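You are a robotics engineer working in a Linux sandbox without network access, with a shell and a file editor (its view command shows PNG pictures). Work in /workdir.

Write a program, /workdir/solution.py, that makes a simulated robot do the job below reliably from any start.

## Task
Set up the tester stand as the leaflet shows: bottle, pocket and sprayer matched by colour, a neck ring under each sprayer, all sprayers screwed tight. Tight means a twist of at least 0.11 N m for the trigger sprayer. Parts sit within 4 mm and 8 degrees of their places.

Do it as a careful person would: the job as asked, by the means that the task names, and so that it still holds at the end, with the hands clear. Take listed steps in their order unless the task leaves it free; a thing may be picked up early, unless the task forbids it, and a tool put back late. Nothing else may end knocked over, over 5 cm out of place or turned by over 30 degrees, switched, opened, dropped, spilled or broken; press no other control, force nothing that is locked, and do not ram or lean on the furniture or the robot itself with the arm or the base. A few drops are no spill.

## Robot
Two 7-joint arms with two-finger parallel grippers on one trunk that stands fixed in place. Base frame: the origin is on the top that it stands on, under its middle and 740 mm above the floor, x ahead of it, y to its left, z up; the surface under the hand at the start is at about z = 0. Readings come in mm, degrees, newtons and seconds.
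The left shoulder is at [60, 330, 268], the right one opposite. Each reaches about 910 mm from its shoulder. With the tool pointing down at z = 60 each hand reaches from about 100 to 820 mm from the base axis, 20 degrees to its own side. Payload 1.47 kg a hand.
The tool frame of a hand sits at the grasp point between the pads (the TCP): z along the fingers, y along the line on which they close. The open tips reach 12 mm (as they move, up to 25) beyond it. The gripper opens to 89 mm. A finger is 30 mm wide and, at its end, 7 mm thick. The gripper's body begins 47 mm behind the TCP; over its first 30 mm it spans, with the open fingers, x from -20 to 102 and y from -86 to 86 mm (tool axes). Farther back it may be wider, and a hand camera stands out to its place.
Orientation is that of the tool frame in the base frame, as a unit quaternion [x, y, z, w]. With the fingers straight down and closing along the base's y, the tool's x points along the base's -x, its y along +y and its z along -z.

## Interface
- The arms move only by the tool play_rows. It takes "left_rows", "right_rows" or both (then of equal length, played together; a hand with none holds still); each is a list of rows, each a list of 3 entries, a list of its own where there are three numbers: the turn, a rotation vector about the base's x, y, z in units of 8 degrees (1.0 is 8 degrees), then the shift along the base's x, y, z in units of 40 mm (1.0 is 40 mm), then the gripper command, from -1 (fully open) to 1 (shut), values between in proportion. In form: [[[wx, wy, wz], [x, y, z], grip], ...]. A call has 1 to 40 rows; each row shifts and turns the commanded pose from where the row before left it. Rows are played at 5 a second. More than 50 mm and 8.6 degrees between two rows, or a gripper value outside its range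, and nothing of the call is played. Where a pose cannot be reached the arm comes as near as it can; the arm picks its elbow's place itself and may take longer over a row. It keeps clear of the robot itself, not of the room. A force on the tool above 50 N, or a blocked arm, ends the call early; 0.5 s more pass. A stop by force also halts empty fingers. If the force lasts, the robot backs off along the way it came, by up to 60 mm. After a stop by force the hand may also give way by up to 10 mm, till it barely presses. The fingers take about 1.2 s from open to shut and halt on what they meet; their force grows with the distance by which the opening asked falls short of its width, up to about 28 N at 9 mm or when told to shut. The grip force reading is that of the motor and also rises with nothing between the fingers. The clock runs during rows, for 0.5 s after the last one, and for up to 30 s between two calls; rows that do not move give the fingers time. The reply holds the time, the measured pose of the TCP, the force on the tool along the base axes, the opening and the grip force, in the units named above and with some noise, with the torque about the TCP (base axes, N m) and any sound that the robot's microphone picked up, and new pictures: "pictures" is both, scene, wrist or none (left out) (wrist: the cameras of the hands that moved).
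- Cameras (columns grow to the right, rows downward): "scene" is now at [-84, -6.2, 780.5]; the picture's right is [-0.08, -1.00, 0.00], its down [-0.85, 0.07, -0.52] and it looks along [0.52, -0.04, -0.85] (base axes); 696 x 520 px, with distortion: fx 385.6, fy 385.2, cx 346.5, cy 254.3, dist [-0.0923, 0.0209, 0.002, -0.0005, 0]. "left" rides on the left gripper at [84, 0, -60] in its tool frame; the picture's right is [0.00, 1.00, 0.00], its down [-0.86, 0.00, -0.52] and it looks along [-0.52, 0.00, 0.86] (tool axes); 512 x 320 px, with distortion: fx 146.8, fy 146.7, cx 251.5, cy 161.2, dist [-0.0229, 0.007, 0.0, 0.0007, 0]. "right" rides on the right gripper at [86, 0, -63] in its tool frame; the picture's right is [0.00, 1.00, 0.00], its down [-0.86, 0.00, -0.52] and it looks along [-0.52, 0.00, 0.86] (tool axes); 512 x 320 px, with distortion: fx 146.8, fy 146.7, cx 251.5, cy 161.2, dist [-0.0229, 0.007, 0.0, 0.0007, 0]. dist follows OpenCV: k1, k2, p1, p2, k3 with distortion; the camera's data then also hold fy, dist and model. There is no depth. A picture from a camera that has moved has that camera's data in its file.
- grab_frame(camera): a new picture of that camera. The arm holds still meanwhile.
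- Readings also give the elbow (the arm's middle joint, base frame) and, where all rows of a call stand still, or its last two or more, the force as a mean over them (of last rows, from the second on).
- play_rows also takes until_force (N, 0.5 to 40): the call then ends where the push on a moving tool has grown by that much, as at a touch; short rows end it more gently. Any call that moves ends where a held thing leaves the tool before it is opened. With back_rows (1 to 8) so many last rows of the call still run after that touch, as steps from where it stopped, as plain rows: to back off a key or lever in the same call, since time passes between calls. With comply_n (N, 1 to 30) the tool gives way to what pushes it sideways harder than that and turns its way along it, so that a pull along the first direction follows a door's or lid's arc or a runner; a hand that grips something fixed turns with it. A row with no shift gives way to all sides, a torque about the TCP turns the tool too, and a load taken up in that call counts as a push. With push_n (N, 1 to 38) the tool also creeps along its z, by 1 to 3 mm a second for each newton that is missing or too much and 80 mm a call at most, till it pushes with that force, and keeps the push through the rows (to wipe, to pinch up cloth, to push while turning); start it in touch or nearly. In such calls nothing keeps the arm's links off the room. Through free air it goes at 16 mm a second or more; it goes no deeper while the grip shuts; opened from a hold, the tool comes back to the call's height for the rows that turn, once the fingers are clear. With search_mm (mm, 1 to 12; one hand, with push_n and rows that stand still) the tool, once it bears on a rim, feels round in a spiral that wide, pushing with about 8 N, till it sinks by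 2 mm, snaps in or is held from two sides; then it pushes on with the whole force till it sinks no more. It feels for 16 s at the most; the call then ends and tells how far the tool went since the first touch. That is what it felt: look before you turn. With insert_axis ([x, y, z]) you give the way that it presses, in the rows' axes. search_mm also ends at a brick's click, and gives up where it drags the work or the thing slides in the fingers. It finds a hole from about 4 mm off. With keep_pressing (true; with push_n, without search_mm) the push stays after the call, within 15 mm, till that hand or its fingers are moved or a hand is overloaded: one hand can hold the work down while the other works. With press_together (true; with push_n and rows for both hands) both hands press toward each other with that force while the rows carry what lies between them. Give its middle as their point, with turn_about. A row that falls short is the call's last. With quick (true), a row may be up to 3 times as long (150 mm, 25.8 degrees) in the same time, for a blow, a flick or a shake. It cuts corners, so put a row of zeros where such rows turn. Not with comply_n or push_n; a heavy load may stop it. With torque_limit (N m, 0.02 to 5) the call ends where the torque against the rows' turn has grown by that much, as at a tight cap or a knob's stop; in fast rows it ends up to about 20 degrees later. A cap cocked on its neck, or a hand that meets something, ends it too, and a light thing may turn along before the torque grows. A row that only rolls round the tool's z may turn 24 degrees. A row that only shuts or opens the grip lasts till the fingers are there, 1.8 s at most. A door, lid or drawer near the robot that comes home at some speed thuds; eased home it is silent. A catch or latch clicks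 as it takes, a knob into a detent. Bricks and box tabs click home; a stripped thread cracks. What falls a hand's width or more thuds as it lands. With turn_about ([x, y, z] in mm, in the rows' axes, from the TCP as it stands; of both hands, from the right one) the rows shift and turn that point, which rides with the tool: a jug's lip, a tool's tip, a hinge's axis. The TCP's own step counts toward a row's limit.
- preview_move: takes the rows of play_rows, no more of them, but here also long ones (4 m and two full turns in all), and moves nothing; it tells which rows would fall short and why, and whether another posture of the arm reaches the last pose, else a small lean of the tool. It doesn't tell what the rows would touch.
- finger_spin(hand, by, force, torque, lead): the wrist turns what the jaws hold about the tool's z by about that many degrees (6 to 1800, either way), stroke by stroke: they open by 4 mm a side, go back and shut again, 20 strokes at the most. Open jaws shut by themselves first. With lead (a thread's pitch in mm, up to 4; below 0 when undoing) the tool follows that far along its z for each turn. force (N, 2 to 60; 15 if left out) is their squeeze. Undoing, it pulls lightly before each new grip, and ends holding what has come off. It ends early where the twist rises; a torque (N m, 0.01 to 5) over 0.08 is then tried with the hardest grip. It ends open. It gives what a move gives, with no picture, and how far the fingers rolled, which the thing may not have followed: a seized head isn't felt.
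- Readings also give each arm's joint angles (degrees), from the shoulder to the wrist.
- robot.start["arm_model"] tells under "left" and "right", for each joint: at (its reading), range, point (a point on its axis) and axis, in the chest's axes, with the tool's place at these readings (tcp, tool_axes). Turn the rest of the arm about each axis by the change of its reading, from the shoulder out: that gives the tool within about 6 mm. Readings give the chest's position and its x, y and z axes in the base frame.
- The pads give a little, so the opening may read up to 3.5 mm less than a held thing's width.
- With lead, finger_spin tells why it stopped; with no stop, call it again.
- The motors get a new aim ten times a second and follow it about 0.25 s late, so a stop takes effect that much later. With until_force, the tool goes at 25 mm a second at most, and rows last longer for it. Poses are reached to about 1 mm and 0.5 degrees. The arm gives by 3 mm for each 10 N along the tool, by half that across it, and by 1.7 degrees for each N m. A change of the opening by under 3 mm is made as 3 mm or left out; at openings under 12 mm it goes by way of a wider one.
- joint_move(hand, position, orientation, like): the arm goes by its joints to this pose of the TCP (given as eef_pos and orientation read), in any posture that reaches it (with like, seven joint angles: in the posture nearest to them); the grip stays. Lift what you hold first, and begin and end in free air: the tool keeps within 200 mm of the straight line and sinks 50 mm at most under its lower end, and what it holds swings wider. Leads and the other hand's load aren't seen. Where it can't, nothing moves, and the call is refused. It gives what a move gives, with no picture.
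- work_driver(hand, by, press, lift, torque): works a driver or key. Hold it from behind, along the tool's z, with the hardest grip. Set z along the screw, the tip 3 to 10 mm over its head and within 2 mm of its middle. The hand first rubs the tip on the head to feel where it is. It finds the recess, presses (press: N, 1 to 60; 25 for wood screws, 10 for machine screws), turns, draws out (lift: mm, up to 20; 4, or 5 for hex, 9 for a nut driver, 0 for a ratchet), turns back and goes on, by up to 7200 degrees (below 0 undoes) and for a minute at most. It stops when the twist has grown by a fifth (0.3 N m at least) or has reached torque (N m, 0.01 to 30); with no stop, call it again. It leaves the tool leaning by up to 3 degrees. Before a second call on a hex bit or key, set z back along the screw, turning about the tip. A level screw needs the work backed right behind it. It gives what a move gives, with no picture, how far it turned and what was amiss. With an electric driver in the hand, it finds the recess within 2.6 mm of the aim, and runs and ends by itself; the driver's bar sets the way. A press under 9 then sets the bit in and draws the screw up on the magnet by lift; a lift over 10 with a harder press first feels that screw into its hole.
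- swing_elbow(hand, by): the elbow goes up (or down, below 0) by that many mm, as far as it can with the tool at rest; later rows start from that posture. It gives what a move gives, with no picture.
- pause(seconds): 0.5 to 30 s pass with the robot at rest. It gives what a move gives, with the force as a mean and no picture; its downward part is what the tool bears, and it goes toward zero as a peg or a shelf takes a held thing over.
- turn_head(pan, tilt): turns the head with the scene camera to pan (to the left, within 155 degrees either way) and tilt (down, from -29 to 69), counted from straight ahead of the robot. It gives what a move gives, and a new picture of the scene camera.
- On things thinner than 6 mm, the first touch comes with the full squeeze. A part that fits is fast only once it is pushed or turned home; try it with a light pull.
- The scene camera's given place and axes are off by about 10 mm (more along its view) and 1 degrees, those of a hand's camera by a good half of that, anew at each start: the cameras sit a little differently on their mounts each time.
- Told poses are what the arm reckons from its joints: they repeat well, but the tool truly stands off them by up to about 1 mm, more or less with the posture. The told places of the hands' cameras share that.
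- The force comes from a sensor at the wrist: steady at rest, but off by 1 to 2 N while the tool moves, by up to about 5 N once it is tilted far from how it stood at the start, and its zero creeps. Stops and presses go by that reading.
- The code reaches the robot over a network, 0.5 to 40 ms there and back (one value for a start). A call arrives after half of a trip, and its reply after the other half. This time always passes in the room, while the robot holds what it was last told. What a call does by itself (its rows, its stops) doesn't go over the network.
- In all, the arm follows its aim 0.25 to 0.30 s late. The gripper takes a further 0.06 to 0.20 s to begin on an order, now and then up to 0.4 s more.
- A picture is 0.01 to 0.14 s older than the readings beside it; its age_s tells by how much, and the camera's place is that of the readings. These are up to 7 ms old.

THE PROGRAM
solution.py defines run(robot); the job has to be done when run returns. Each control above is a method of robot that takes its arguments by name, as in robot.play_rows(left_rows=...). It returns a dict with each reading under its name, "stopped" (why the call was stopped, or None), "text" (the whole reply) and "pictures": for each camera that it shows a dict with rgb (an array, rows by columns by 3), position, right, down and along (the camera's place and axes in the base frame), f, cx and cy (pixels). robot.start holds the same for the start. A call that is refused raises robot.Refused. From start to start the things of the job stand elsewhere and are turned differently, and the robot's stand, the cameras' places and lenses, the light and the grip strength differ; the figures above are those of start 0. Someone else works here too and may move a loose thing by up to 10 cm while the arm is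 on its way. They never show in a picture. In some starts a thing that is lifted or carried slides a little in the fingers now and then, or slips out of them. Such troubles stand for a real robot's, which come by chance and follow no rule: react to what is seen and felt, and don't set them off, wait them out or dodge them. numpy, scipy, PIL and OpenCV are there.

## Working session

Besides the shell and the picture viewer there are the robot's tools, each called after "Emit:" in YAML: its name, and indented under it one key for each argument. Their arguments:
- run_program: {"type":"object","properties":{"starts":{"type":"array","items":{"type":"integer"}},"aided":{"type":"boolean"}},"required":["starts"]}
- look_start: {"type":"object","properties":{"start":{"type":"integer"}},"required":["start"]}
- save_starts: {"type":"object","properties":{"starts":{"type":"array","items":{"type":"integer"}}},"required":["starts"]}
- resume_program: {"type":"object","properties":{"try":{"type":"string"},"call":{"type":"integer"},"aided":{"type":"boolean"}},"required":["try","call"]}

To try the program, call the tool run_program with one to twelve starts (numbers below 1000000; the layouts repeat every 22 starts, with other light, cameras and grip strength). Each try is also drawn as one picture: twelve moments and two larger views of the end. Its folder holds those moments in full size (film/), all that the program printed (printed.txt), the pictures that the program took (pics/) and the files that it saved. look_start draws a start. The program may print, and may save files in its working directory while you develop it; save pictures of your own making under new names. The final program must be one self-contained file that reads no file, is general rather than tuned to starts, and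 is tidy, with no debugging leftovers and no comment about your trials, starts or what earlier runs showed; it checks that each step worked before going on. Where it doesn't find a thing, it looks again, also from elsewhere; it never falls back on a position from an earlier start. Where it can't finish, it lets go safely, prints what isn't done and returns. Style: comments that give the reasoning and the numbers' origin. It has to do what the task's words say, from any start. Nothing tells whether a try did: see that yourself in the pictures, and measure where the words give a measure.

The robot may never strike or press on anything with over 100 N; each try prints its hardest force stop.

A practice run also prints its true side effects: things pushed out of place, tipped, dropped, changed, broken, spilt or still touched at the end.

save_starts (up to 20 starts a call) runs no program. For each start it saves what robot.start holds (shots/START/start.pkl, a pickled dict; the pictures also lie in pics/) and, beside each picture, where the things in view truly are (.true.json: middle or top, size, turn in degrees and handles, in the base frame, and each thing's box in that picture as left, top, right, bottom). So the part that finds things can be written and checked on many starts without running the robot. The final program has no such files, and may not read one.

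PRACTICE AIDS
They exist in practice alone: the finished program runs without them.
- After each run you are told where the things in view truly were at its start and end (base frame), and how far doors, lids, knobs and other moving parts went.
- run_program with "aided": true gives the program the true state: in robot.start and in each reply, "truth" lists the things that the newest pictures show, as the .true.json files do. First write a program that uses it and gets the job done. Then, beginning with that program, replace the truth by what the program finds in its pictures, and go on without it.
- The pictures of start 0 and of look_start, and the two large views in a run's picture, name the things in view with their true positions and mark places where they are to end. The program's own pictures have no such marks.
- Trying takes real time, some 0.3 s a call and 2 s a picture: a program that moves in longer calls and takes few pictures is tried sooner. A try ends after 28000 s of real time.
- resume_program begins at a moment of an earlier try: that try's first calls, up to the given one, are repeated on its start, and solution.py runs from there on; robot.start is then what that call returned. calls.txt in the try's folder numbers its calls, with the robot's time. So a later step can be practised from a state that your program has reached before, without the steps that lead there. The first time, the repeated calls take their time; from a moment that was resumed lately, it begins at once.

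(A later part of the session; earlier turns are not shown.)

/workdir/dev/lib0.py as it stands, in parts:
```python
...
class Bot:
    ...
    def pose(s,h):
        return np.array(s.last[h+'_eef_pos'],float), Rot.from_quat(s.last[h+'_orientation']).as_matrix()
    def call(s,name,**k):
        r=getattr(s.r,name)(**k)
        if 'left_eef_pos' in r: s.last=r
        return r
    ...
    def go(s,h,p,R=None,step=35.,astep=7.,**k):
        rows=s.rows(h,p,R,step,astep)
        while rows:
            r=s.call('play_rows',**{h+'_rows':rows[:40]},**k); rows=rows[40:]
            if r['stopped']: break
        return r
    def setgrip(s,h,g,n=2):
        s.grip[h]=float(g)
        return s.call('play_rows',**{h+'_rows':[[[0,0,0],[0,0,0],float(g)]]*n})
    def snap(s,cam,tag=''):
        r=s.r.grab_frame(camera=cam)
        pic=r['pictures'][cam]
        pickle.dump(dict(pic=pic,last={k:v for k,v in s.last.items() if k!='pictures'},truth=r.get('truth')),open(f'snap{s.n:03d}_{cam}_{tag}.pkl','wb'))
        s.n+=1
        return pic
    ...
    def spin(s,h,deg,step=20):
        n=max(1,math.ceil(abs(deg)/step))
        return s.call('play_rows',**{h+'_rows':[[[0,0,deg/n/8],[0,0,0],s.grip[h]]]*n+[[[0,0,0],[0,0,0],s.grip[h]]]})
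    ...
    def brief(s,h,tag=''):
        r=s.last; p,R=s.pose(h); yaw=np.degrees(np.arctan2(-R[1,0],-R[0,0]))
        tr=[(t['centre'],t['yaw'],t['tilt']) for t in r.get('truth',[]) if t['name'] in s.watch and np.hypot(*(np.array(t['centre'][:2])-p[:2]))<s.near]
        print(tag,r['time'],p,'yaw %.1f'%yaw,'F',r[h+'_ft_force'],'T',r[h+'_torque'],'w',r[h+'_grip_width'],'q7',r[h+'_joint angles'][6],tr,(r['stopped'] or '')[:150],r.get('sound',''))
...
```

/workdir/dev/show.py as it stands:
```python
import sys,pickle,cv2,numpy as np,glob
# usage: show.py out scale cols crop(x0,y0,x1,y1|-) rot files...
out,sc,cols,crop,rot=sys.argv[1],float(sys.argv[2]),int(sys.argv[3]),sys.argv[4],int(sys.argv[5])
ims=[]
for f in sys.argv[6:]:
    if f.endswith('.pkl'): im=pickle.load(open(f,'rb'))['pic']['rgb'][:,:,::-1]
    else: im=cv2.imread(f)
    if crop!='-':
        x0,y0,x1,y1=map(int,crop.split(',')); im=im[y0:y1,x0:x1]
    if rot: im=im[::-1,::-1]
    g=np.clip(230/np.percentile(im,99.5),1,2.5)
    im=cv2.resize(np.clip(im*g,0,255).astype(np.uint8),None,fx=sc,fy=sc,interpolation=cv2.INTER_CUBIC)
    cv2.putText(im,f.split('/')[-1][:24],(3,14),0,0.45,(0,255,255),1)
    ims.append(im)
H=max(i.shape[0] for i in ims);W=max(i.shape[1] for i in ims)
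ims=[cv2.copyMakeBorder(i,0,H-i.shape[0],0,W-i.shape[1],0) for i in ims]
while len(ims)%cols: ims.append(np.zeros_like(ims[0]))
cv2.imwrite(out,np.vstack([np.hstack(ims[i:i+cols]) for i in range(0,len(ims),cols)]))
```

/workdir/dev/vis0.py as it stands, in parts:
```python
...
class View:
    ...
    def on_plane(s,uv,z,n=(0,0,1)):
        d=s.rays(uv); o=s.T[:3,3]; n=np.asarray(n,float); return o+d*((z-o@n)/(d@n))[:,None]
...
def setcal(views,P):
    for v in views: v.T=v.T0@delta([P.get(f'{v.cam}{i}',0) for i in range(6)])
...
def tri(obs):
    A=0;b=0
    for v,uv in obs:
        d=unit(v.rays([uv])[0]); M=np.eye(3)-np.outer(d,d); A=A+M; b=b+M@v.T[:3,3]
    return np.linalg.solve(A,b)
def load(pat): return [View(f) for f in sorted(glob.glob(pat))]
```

Emit:
resume_program:
  try: "runs/008_start20"
  call: 202
  aided: true

```text
start 20: the program ran to its end; ended at 313 s after 17 calls; force stops 0; side effects: none; picture: runs/009_start20/film.png
truly, at the start (base frame, mm): spray bottle middle [403.0, 251.0, 80.0], turned 62.0 degrees; neck ring middle [234.0, -126.0, 9.0], turned 41.0 degrees; spray bottle middle [350.0, 547.0, 80.0], turned 48.0 degrees; neck ring middle [253.0, -256.0, 9.0], turned 77.0 degrees; spray bottle middle [326.0, 266.0, 80.0], turned -100.0 degrees; neck ring middle [322.0, -137.0, 9.0], turned -58.0 degrees; spray bottle middle [310.0, 386.0, 80.0], turned 47.0 degrees; neck ring middle [146.0, -267.0, 9.0], turned -51.0 degrees; square post middle [228.0, 60.0, 8.0], turned -101.0 degrees; tester sign middle [494.0, 357.0, 45.0], turned -93.0 degrees; trigger sprayer middle [422.0, -280.0, 96.0], turned -90.0 degrees; trigger sprayer middle [449.0, -116.0, 18.0], turned 163.0 degrees; trigger sprayer middle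 [415.0, -424.0, 15.0], turned -131.0 degrees; trigger sprayer middle [422.0, -220.0, 96.0], turned -90.0 degrees
truly, at the end (base frame, mm): spray bottle middle [403.0, 251.0, 80.0], turned 62.0 degrees; neck ring middle [459.0, -7.0, 173.0], turned 39.0 degrees; spray bottle middle [458.0, -8.0, 118.0], turned 87.0 degrees; neck ring middle [253.0, -256.0, 9.0], turned 77.0 degrees; spray bottle middle [326.0, 266.0, 80.0], turned -100.0 degrees; neck ring middle [322.0, -137.0, 9.0], turned -58.0 degrees; spray bottle middle [310.0, 386.0, 80.0], turned 47.0 degrees; neck ring middle [146.0, -267.0, 9.0], turned -51.0 degrees; square post middle [228.0, 60.0, 8.0], turned -101.0 degrees; tester sign middle [494.0, 357.0, 45.0], turned -93.0 degrees; trigger sprayer middle [450.0, -7.0, 158.0], turned -94.0 degrees; trigger sprayer middle [449.0, -116.0, 18.0], turned 163.0 degrees; trigger sprayer middle [415.0, -424.0, 15.0], turned -131.0 degrees; trigger sprayer middle [422.0, -220.0, 96.0], turned -90.0 degrees; leaflet middle [655.0, 459.0, 133.0], turned -92.0 degrees
.0 F [-0.5, -0.5, 3.0] T [-0.03, -0.03, 0.05] w 26.0 q7 -54.5 [([458.0, -8.0, 118.0], 87.0, 0), ([458.0, -16.0, 159.0], 0.0, 0)]  
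 298.8 [459.   -8.3 237. ] yaw -119.8 F [-2.0, -1.3, 3.6] T [-0.04, 0.18, 0.05] w 26.0 q7 -24.7 [([458.0, -8.0, 118.0], 87.0, 0), ([455.0, -14.0, 158.0], -30.0, 0)]  
 300.0 [458.6  -8.1 236.7] yaw -149.9 F [-1.7, -0.9, 3.8] T [-0.07, 0.26, 0.05] w 26.0 q7 5.3 [([458.0, -8.0, 118.0], 87.0, 0), ([452.0, -12.0, 158.0], -60.0, 0)]  
 301.1 [458.7  -8.1 236.7] yaw -154.1 F [-1.9, -1.0, 3.2] T [-0.02, 0.19, 0.04] w 26.0 q7 9.4 [([458.0, -8.0, 118.0], 87.0, 0), ([451.0, -11.0, 158.0], -64.0, 0)]  
 302.3 [458.9  -8.  236.7] yaw -157.9 F [-1.5, -1.3, 4.9] T [-0.01, 0.1, 0.07] w 26.0 q7 13.0 [([458.0, -8.0, 118.0], 87.0, 0), ([451.0, -11.0, 158.0], -68.0, 0)]  
 303.4 [458.8  -8.  236.6] yaw -161.9 F [-1.1, -1.1, 4.6] T [-0.06, 0.16, 0.1] w 26.0 q7 17.0 [([458.0, -8.0, 118.0], 87.0, 0), ([451.0, -10.0, 158.0], -72.0, 0)]  
 304.6 [458.6  -7.9 236.6] yaw -165.8 F [-2.1, -1.1, 4.7] T [-0.09, 0.03, 0.13] w 26.0 q7 21.0 [([458.0, -8.0, 118.0], 87.0, 0), ([451.0, -10.0, 158.0], -76.0, 0)]  
 305.7 [458.6  -7.7 236.6] yaw -169.7 F [-2.8, -2.0, 5.2] T [-0.08, 0.14, 0.16] w 26.0 q7 24.9 [([458.0, -8.0, 118.0], 87.0, 0), ([451.0, -9.0, 158.0], -80.0, 0)]  
 306.9 [458.6  -7.2 236.6] yaw -173.7 F [-1.2, -0.8, 3.4] T [-0.04, 0.04, 0.19] w 26.0 q7 29.0 [([458.0, -7.0, 118.0], 87.0, 0), ([450.0, -8.0, 158.0], -84.0, 0)]  
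 308.0 [458.6  -7.4 236.6] yaw -177.7 F [-1.3, -1.2, 3.2] T [0.0, 0.03, 0.23] w 26.0 q7 32.9 [([458.0, -8.0, 118.0], 87.0, 0), ([450.0, -8.0, 158.0], -88.0, 0)]  
 309.2 [458.5  -7.3 236.6] yaw 178.5 F [-1.3, -0.9, 3.2] T [-0.04, 0.04, 0.22] w 26.0 q7 36.7 [([458.0, -8.0, 118.0], 87.0, 0), ([450.0, -7.0, 158.0], -91.0, 0)]  
 310.4 [458.5  -7.5 236.5] yaw 175.9 F [-0.2, -0.2, 0.2] T [-0.01, -0.03, 0.02] w 26.0 q7 39.3 [([458.0, -8.0, 118.0], 87.0, 0), ([450.0, -7.0, 158.0], -94.0, 0)] stopped in row 3 (right hand): the torque grew by the amount asked; the commanded pose is now the measured one 
stopped in row 3 (right hand): the torque grew by the amount asked; the commanded pose is now the measured one
 311.4 [458.5  -7.2 236.5] yaw 176.0 F [0.0, -0.3, 0.1] T [-0.03, -0.01, 0.02] w 26.0 q7 39.3 [([458.0, -8.0, 118.0], 87.0, 0), ([450.0, -7.0, 158.0], -93.0, 0)]  
open 312.8 [458.4  -7.3 236.5] yaw 176.0 F [-0.1, 0.0, -0.1] T [-0.01, -0.02, 0.03] w 48.7 q7 39.2 [([458.0, -8.0, 118.0], 87.0, 0), ([450.0, -7.0, 158.0], -94.0, 0)]
```

```bash
cd /workdir; sed -n 128,143p runs/007_start20/calls.txt | tr '\n' ';'; cat > dev/e7.py <<'EOF'
def screw(b,h,x,y,first):
    def turn(total,lim=0.09):
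        n=math.ceil(total/10)
        r=b.call('play_rows',**{h+'_rows':[[[0,0,-total/n/8],[0,0,0],1]]*n},push_n=4,torque_limit=lim); b.brief(h)
        return r['stopped']
    for k in range(8):
        if turn(180): break
        b.setgrip(h,-0.1)
        p,R=b.pose(h); b.go(h,p+[0,0,35]); b.spin(h,180); b.go(h,[x,y,p[2]]); b.setgrip(h,1)
    for k in range(5):
        r=b.call('play_rows',**{h+'_rows':[[[0,0,-1/8],[0,0,0],1]]*4}); b.brief(h)
def run(robot):
    b=Bot(robot); b.grip['right']=1
    b.spin('right',-70); b.snap('right')
    b.go('right',[459.2,-7.5,270],until_force=4)
    b.go('right',[459.2,-7.5,200],step=5,until_force=4); b.brief('right')
    r=b.call('play_rows',right_rows=[[[0,0,0],[0,0,0],1]]*5,push_n=5); b.brief('right')
    screw(b,'right',459,-7.5,0)
EOF
cat dev/lib0.py dev/e7.py > solution.py
```

```text
128 197.0 s pause;129 197.1 s grab_frame;130 198.1 s pause;131 200.4 s play_rows;132 201.4 s pause;133 201.4 s grab_frame;134 204.4 s joint_move;135 206.0 s play_rows;136 207.0 s pause;137 207.0 s grab_frame;138 208.1 s pause;139 213.4 s play_rows;140 213.4 s grab_frame;141 215.3 s play_rows;142 215.3 s grab_frame;143 216.3 s pause;
```

Emit:
resume_program:
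  try: "runs/007_start20"
  call: 132
  aided: true

```text
start 20: the program ran to its end; ended at 284 s after 41 calls; force stops 0; side effects: ts sprayer blue is still touched; picture: runs/010_start20/film.png
truly, at the start (base frame, mm): spray bottle middle [403.0, 251.0, 80.0], turned 62.0 degrees; neck ring middle [234.0, -126.0, 9.0], turned 41.0 degrees; spray bottle middle [350.0, 547.0, 80.0], turned 48.0 degrees; neck ring middle [253.0, -256.0, 9.0], turned 77.0 degrees; spray bottle middle [326.0, 266.0, 80.0], turned -100.0 degrees; neck ring middle [322.0, -137.0, 9.0], turned -58.0 degrees; spray bottle middle [310.0, 386.0, 80.0], turned 47.0 degrees; neck ring middle [146.0, -267.0, 9.0], turned -51.0 degrees; square post middle [228.0, 60.0, 8.0], turned -101.0 degrees; tester sign middle [494.0, 357.0, 45.0], turned -93.0 degrees; trigger sprayer middle [422.0, -280.0, 96.0], turned -90.0 degrees; trigger sprayer middle [449.0, -116.0, 18.0], turned 163.0 degrees; trigger sprayer middle [415.0, -424.0, 15.0], turned -131.0 degrees; trigger sprayer middle [422.0, -220.0, 96.0], turned -90.0 degrees
truly, at the end (base frame, mm): spray bottle middle [403.0, 251.0, 80.0], turned 62.0 degrees; neck ring middle [459.0, -7.0, 173.0], turned 38.0 degrees; spray bottle middle [458.0, -8.0, 118.0], turned 86.0 degrees; neck ring middle [253.0, -256.0, 9.0], turned 77.0 degrees; spray bottle middle [326.0, 266.0, 80.0], turned -100.0 degrees; neck ring middle [322.0, -137.0, 9.0], turned -58.0 degrees; spray bottle middle [310.0, 386.0, 80.0], turned 47.0 degrees; neck ring middle [146.0, -267.0, 9.0], turned -51.0 degrees; square post middle [228.0, 60.0, 8.0], turned -101.0 degrees; tester sign middle [494.0, 357.0, 45.0], turned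 -93.0 degrees; trigger sprayer middle [457.0, 0.0, 158.0], turned -166.0 degrees; trigger sprayer middle [449.0, -116.0, 18.0], turned 163.0 degrees; trigger sprayer middle [415.0, -424.0, 15.0], turned -131.0 degrees; trigger sprayer middle [422.0, -220.0, 96.0], turned -90.0 degrees; leaflet middle [655.0, 459.0, 133.0], turned -92.0 degrees
 209.4 [458.6  -7.9 245.7] yaw -69.6 F [-0.5, -0.5, 1.0] T [0.05, 0.06, 0.01] w 26.0 q7 -90.1 [([458.0, -8.0, 118.0], 92.0, 0), ([456.0, 0.0, 167.0], -160.0, 0)] stopped in row 7 (right hand): the force on the tool changed by as much as was asked; the commanded pose now lies on the row's line, as far along as t 
 211.0 [458.9  -7.9 245.6] yaw -69.8 F [-1.2, -0.6, 4.5] T [0.0, 0.14, 0.0] w 26.0 q7 -90.1 [([459.0, -7.0, 118.0], 92.0, 0), ([456.0, 0.0, 167.0], -160.0, 0)]  
 215.9 [458.7  -7.4 244. ] yaw 110.0 F [-0.4, -0.5, 2.0] T [0.02, 0.02, 0.04] w 26.0 q7 73.6 [([459.0, -7.0, 118.0], 89.0, 0), ([461.0, -15.0, 165.0], 20.0, 0)]  
 228.6 [458.8  -7.7 241.2] yaw 110.1 F [-2.0, -1.2, 2.8] T [0.04, 0.31, 0.04] w 26.0 q7 76.9 [([458.0, -7.0, 118.0], 88.0, 0), ([456.0, 0.0, 164.0], -160.0, 0)]  
 239.9 [459.1  -7.7 237.6] yaw 110.1 F [-0.8, -0.2, 2.3] T [-0.03, -0.01, 0.03] w 26.0 q7 81.5 [([458.0, -8.0, 118.0], 87.0, 0), ([461.0, -15.0, 162.0], 20.0, 0)]  
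 253.0 [458.9  -7.9 234.8] yaw 109.8 F [-0.9, -1.6, 2.6] T [-0.1, 0.02, 0.02] w 25.5 q7 87.3 [([458.0, -7.0, 118.0], 87.0, 0), ([456.0, 0.0, 161.0], -160.0, 0)]  
 264.5 [458.6  -7.9 232.4] yaw 110.0 F [-0.2, -1.5, 2.5] T [0.01, 0.02, 0.04] w 26.0 q7 94.3 [([458.0, -7.0, 118.0], 87.0, 0), ([461.0, -15.0, 159.0], 20.0, 0)]  
 276.6 [458.4  -8.1 229.6] yaw 120.5 F [-0.3, -0.5, 0.5] T [0.02, -0.01, -0.12] w 25.5 q7 88.1 [([458.0, -8.0, 118.0], 93.0, 0), ([454.0, -1.0, 158.0], -149.0, 0)] stopped in row 18 (right hand): the torque grew by the amount asked; the commanded pose is now the measured one 
 278.0 [458.8  -7.8 229.7] yaw 116.7 F [0.1, -0.6, -0.4] T [0.06, 0.04, 0.03] w 25.5 q7 91.5 [([458.0, -7.0, 118.0], 90.0, 0), ([455.0, 0.0, 158.0], -153.0, 0)]  
 279.3 [458.8  -7.9 229.7] yaw 113.1 F [-0.5, -0.3, 0.0] T [-0.01, -0.04, 0.2] w 25.5 q7 94.9 [([458.0, -8.0, 118.0], 87.0, 0), ([455.0, 0.0, 158.0], -157.0, 0)]  
 280.7 [458.5  -7.9 229.6] yaw 109.3 F [-0.1, -0.2, -0.1] T [0.0, -0.02, 0.22] w 25.5 q7 98.7 [([458.0, -8.0, 118.0], 86.0, 0), ([456.0, 0.0, 158.0], -160.0, 0)]  
 282.1 [458.9  -7.8 229.6] yaw 105.0 F [-1.1, -1.1, 0.2] T [0.09, 0.09, 0.21] w 25.5 q7 102.6 [([458.0, -8.0, 118.0], 86.0, 0), ([456.0, 0.0, 158.0], -165.0, 0)]  
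 284.2 [459.2  -7.7 229.6] yaw 102.7 F [-1.5, 0.0, -0.2] T [0.16, 0.13, 0.98] w 26.3 q7 104.7 [([458.0, -8.0, 118.0], 86.0, 0), ([457.0, 0.0, 158.0], -166.0, 0)]
```

```bash
cd /workdir
cat > dev/kin0.py <<'EOF'
import numpy as np, pickle
from scipy.spatial.transform import Rotation as Rot
class Arm:
    def __init__(s,start,h):
        m=start['arm_model'][h]; s.at=np.array(m['at']); s.lim=np.array(m['range']); c=np.array(start['chest position'])
        s.pt=np.array(m['point'])+c; s.ax=np.array(m['axis']); s.ax/=np.linalg.norm(s.ax,axis=1)[:,None]
        s.tcp=np.array(m['tcp'])+c; s.R=np.array(m['tool_axes']).T
        s.K=np.array([np.cross(np.eye(3),a) for a in s.ax]); s.K2=s.K@s.K
    def fk(s,q):
        q=np.atleast_2d(q); a=np.radians(q-s.at); n=len(q)
        R=np.broadcast_to(np.eye(3),(n,3,3)); t=np.zeros((n,3)); P=[];A=[]
        for i in range(7):
            p=R@s.pt[i]+t; P.append(p); A.append(R@s.ax[i])
            R=R@(np.eye(3)+np.sin(a[:,i,None,None])*s.K[i]+(1-np.cos(a[:,i,None,None]))*s.K2[i]); t=p-R@s.pt[i]
        return R@s.tcp+t,R@s.R,np.stack(P,1),np.stack(A,1)
    def ik(s,p,R,q,it=40,W=np.ones(7),pref=None,k=0):
        q=np.atleast_2d(q).astype(float).copy()
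        for _ in range(it):
            p0,R0,P,A=s.fk(q)
            e=np.c_[(p-p0)/200,Rot.from_matrix(R@R0.transpose(0,2,1)).as_rotvec()]
            J=np.concatenate([np.cross(A,p0[:,None]-P)/200,A],2).transpose(0,2,1)
            Ji=(W[:,None]*J.transpose(0,2,1))@np.linalg.inv((J*W)@J.transpose(0,2,1)+1e-4*np.eye(6))
            dq=(Ji@e[...,None])[...,0]
            if pref is not None:
                g=np.radians(pref-q)*k; dq+=g-(Ji@(J@g[...,None]))[...,0]
            dq*=np.minimum(1,0.3/np.maximum(np.abs(dq).max(1,keepdims=True),1e-9))
            q=np.clip(q+np.degrees(dq),s.lim[:,0],s.lim[:,1])
        return q,np.linalg.norm(e,axis=1)*200
EOF
cat > dev/k1.py <<'EOF'
from kin0 import *
import re
st=pickle.load(open('/workdir/shots/20/start.pkl','rb'))
A={h:Arm(st,h) for h in ('left','right')}
np.set_printoptions(precision=1,suppress=True,linewidth=200)
for h in A:
    p,R,P,X=A[h].fk(np.zeros(7)); print(h,p,R[0].round(2).tolist(),P[0].round(1).tolist(),X[0].round(2).tolist())
L=[l for l in open('/workdir/runs/005_start20/printed.txt')]
prev={h:np.array(st[h+'_joint angles']) for h in A}
for l in L:
    h='left' if 'left' in l else 'right'; v=[np.array(eval(x)) for x in re.findall(r'\[[^\]]*\]',l)]
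    p,R,q=v[0],Rot.from_quat(v[1]).as_matrix(),v[4]
    p0,R0,_,_=A[h].fk(prev[h]); qq=prev[h]; w=Rot.from_matrix(R@R0[0].T).as_rotvec()
    for t in np.linspace(0,1,40)[1:]:
        qq,e=A[h].ik(p0+(p-p0)*t,Rot.from_rotvec(w*t).as_matrix()@R0,qq,3)
    print(h,'fkerr',np.linalg.norm(A[h].fk(q)[0]-p).round(1),q,'pred-act',qq[0]-q); prev[h]=q
EOF
cd dev; python3 k1.py
```

```text
left [[ -40.8  330.1 1150.5]] [[-1.0, 0.0, 0.0], [-0.0, -1.0, 0.0], [0.0, 0.0, 1.0]] [[60.0, 330.0, 268.1], [60.0, 330.0, 268.1], [60.0, 329.9, 561.1], [112.6, 330.0, 561.2], [35.2, 330.0, 903.7], [35.2, 330.0, 903.7], [-40.8, 330.0, 1000.7]] [[0.0, 0.0, -1.0], [0.0, 1.0, 0.0], [-0.0, -0.0, -1.0], [-0.0, 1.0, -0.0], [-0.0, -0.0, -1.0], [-0.0, 1.0, -0.0], [-0.0, -0.0, -1.0]]
right [[ -41.  -330.  1150.5]] [[-1.0, -0.0, -0.0], [0.0, -1.0, 0.0], [-0.0, 0.0, 1.0]] [[60.0, -330.0, 268.1], [60.0, -330.0, 268.1], [60.0, -330.0, 561.2], [112.5, -330.0, 561.2], [35.0, -330.0, 903.7], [35.0, -330.0, 903.7], [-41.0, -330.0, 1000.7]] [[0.0, 0.0, 1.0], [-0.0, 1.0, 0.0], [-0.0, 0.0, 1.0], [0.0, 1.0, -0.0], [0.0, 0.0, 1.0], [0.0, 1.0, -0.0], [-0.0, 0.0, 1.0]]
right fkerr 0.7 [  46.3   18.7   -5.4   96.5   12.4   77.6 -143. ] pred-act [ 0.8  0.1 -0.8 -0.   0.3 -0.  -0.2]
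right fkerr 0.2 [  56.5   -2.9   -0.1  128.1   -9.4   50.2 -117.8] pred-act [ 0.3 -0.  -0.3  0.1 -0.1 -0.2  0.1]
right fkerr 0.6 [ 53.9  12.2  -2.  103.5   1.9  64.1 -69.1] pred-act [ 1.3 -0.  -1.4 -0.   0.4  0.  -0.3]
right fkerr 1.0 [ 57.6  13.2 -11.9 101.3   4.7  59.9 -15.7] pred-act [-2.1 -0.   2.5  0.  -0.8 -0.   0.6]
right fkerr 0.7 [ 56.1  22.  -18.7  94.    9.7  68.2  34.6] pred-act [ 1.3  0.3 -1.6 -0.2  0.7  0.1 -0.4]
right fkerr 0.6 [ 71.6   2.6 -19.3 128.8 -25.9  38.2  71.5] pred-act [ 0.2  0.1 -0.1 -0.1 -0.   0.1  0. ]
right fkerr 0.7 [ 64.1   5.9 -23.2 104.9  -3.9  70.9 102.2] pred-act [ 1.9  0.  -2.   0.1  0.2 -0.  -0.2]
right fkerr 0.4 [  62.1  -58.1  -29.5  149.5  -35.3   76.5 -130.5] pred-act [-76.2   3.5  54.    1.6  55.6  -8.6 305.5]
right fkerr 0.6 [ 53.9 -26.8 -37.6 126.5  -5.8  71.8 -69.4] pred-act [-0.7  0.3  0.6  0.1  0.3 -0.1 -0.3]
right fkerr 0.4 [ 41.2   2.4 -32.4 104.1   2.5  82.4   8.2] pred-act [ 2.5  0.  -2.5  0.1  0.1 -0.  -0. ]
right fkerr 0.2 [  81.7  -48.9  -59.8  163.9  -37.8   62.1 -110.8] pred-act [-17.9  13.5  19.6   1.8  19.2  -8.6 -15.6]
left fkerr 0.3 [  80.3    5.4  -46.3  104.6   12.7   85.5 -148.9] pred-act [-5.9 -0.6  6.3  0.  -0.7 -0.2  0.6]
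left fkerr 0.6 [ 85.1   0.5 -38.4 116.6   1.8  62.3 -74. ] pred-act [ 3.   0.1 -3.1 -0.   0.  -0.  -0. ]
left fkerr 0.7 [ 79.5   3.2 -39.7 114.6   5.   57.4 -22.8] pred-act [ 2.9  0.2 -3.  -0.1  0.2  0.1 -0.2]
left fkerr 0.3 [ 74.9  17.3 -46.4 104.5  15.3  67.4  23.1] pred-act [-0.   0.   0.   0.   0.  -0.1 -0. ]
left fkerr 0.5 [ 85.  -11.9 -38.9 139.7 -36.5  39.9  72.3] pred-act [-0.1 -0.  -0.   0.  -0.  -0.  -0. ]
left fkerr 0.4 [  88.3 -100.8  -32.   143.9  -47.5  128.4 -118.4] pred-act [-6.6  3.9 -1.7  0.9  1.  -5.3 -4.9]
left fkerr 0.4 [ 81.3 -75.6 -50.  130.6 -43.3 100.1 -44.7] pred-act [ 0.  -0.1  0.1  0.1 -0.   0.   0.1]
left fkerr 0.6 [ 75.3 -44.7 -61.4 120.6 -38.5  84.6  25.9] pred-act [-0.1 -0.   0.   0.1 -0.  -0.1  0. ]
left fkerr 0.9 [  60.7  -96.8  -65.6  138.   -75.9  111.  -111.9] pred-act [-3.6  8.2 -2.5  0.6  3.7 -8.  -1.9]
left fkerr 0.4 [  60.7  -96.7  -65.4  138.   -75.7  110.9 -111.9] pred-act [ 0.1 -0.1 -0.  -0.1 -0.1  0.1  0. ]
left fkerr 0.4 [  72.8  -72.5  -43.8  107.   -53.5  124.5 -112.8] pred-act [ 0.  -0.  -0.   0.  -0.  -0.1  0.1]
right fkerr 0.7 [-24.1 -23.5   4.7 127.1  56.5  99.4  67.9] pred-act [ 153.5  -92.5  -29.9    0.8 -116.8    3.8 -242.9]
right fkerr 0.4 [-14.8 -25.5  31.  128.5  69.3  73.2  82.5] pred-act [ 0.2  0.1 -0.1 -0.1 -0.1 -0.1  0.1]
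left fkerr 0.5 [105.6 -14.8 -56.7  96.1 -12.6  92.1 -37.5] pred-act [-10.    3.    7.2   0.1   3.4  -0.7  -3. ]
left fkerr 0.2 [ 98.9 -12.3 -52.2  96.  -10.   91.7   5.1] pred-act [-0.7  0.2  0.5  0.   0.2 -0.  -0.1]
left fkerr 0.7 [ 90.1 -10.2 -45.5  96.   -7.3  91.4  47.9] pred-act [ 2.8 -0.6 -2.3  0.1 -0.7  0.1  0.6]
left fkerr 0.3 [ 86.8  -9.7 -42.9  96.   -6.5  91.3  92.3] pred-act [-1.4  0.2  1.1 -0.   0.2  0.  -0.2]
left fkerr 0.4 [ 79.9  -8.9 -37.1  96.2  -5.2  91.  135.9] pred-act [ 2.6 -0.3 -2.2  0.  -0.5  0.1  0.5]
left fkerr 0.6 [-53.8 -33.   65.4  94.5  30.3  99.3 150.9] pred-act [126.9  24.5 -96.5   2.  -34.4  -8.6  24.1]
left fkerr 0.6 [-78.4 -63.5  52.5  90.6  57.8 122.6 175.2] pred-act [ 3.8  4.3  3.   0.7 -4.  -4.4 -0.2]
```

```bash
cd /workdir/dev; cat > m2.py <<'EOF'
from vis0 import *
np.set_printoptions(precision=1,suppress=True,linewidth=200)
P=pickle.load(open('P20.pkl','rb'))
V=load('/workdir/runs/007_start20/snap00[0-4]*'); setcal(V,P)
def px(k,x,y):
    x-=525*(k%3); y-=600*(k//3); return (344.5-(x+.5)/3,259.5-(y+.5)/3)
v=V[4]
print('head side',v.on_plane([px(4,*p) for p in [(702,845),(702,878),(760,903),(862,905),(895,893),(888,862),(858,830),(705,830)]],-293,(0,1,0))-[430,0,124])
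print('mid',v.on_plane([px(4,*p) for p in [(670,825),(670,868),(700,868),(768,925),(847,925),(785,912),(832,912),(728,895),(748,897),(727,935),(708,978)]],-280,(0,1,0))-[430,0,124])
for k,o in {'rack corner':[(V[2],px(2,1236,580)),(V[3],px(3,0,0))]}.items(): pass
print('rack top',V[2].on_plane([px(2,1236,580),px(2,1367,580),px(2,1306,468)],124),V[4].on_plane([px(4,809,1077)],124),V[3].on_plane([px(3,73,956),px(3,469,956)],124))
print('holes',tri([(V[2],px(2,1306,468)),(V[3],px(3,469,956))]),tri([(V[4],px(4,809,1077)),(V[3],px(3,73,956))]))
print('foot',V[3].on_plane([px(3,45,1140),px(3,82,1140),px(3,92,1035),px(3,120,1035)],3))
v=V[0]; print('red',v.on_plane([px(0,*p) for p in [(120,212),(282,352),(322,278),(412,328),(436,348),(294,446),(325,465),(362,452)]],15))
W=load('/workdir/runs/005_start20/snap025*'); setcal(W,P); v=W[0]
def pb(x,y): return (349.5-(x-1200+.5)/2,259.5-(y+.5)/2)
print('bottle',v.on_plane([pb(*p) for p in [(1338,328),(1444,328),(1338,175),(1444,175),(1346,135),(1358,115),(1424,115)]],59.7,(0,1,0))-[399.4,0,399.9-151])
print('label',v.on_plane([pb(*p) for p in [(1356,177),(1428,251)]],59.7-22,(0,1,0))-[399.4,0,399.9-151])
EOF
python3 m2.py; cd ..; python3 dev/show.py v/a.png 3.2 3 170,60,335,260 1 runs/005_start20/snap00[789]* runs/005_start20/snap016* runs/005_start20/snap021* runs/006_start20/snap004*
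```

```text
head side [[ -32.3 -293.    46.8]
 [ -33.4 -293.    35.6]
 [ -15.  -293.    26.8]
 [  18.7 -293.    26.4]
 [  29.2 -293.    30.9]
 [  26.  -293.    41.7]
 [  15.9 -293.    52. ]
 [ -30.9 -293.    51.7]]
mid [[ -45.8 -280.    49.4]
 [ -47.7 -280.    33.8]
 [ -37.1 -280.    33.9]
 [ -13.9 -280.    11.3]
 [  15.4 -280.    11.6]
 [  -7.5 -280.    16.8]
 [   9.7 -280.    17. ]
 [ -28.  -280.    23.5]
 [ -20.8 -280.    22.7]
 [ -29.5 -280.     6.8]
 [ -38.5 -280.   -13.1]]
rack top [[ 446.4 -126.4  124. ]
 [ 408.5 -127.3  124. ]
 [ 428.2 -161.4  124. ]] [[ 431.5 -340.3  124. ]] [[ 433.  -335.7  124. ]
 [ 430.4 -161.9  124. ]]
holes [ 428.7 -161.6  122.9] [ 431.2 -337.5  121.3]
foot [[ 464.5 -377.3    3. ]
 [ 464.  -356.3    3. ]
 [ 397.2 -373.     3. ]
 [ 396.8 -353.9    3. ]]
red [[ 480.9 -469.3   15. ]
 [ 399.1 -400.9   15. ]
 [ 380.6 -436.4   15. ]
 [ 339.2 -412.9   15. ]
 [ 328.8 -403.8   15. ]
 [ 393.3 -360.2   15. ]
 [ 380.  -352.7   15. ]
 [ 364.  -358.2   15. ]]
bottle [[-32.   59.7  -4.8]
 [ 34.7  59.7  -3.4]
 [-31.1  59.7  91.7]
 [ 32.2  59.7  92.3]
 [-26.1  59.7 115.4]
 [-19.   59.7 127. ]
 [ 19.7  59.7 127.3]]
label [[-16.9  37.7  91.2]
 [ 21.5  37.7  52.2]]
```

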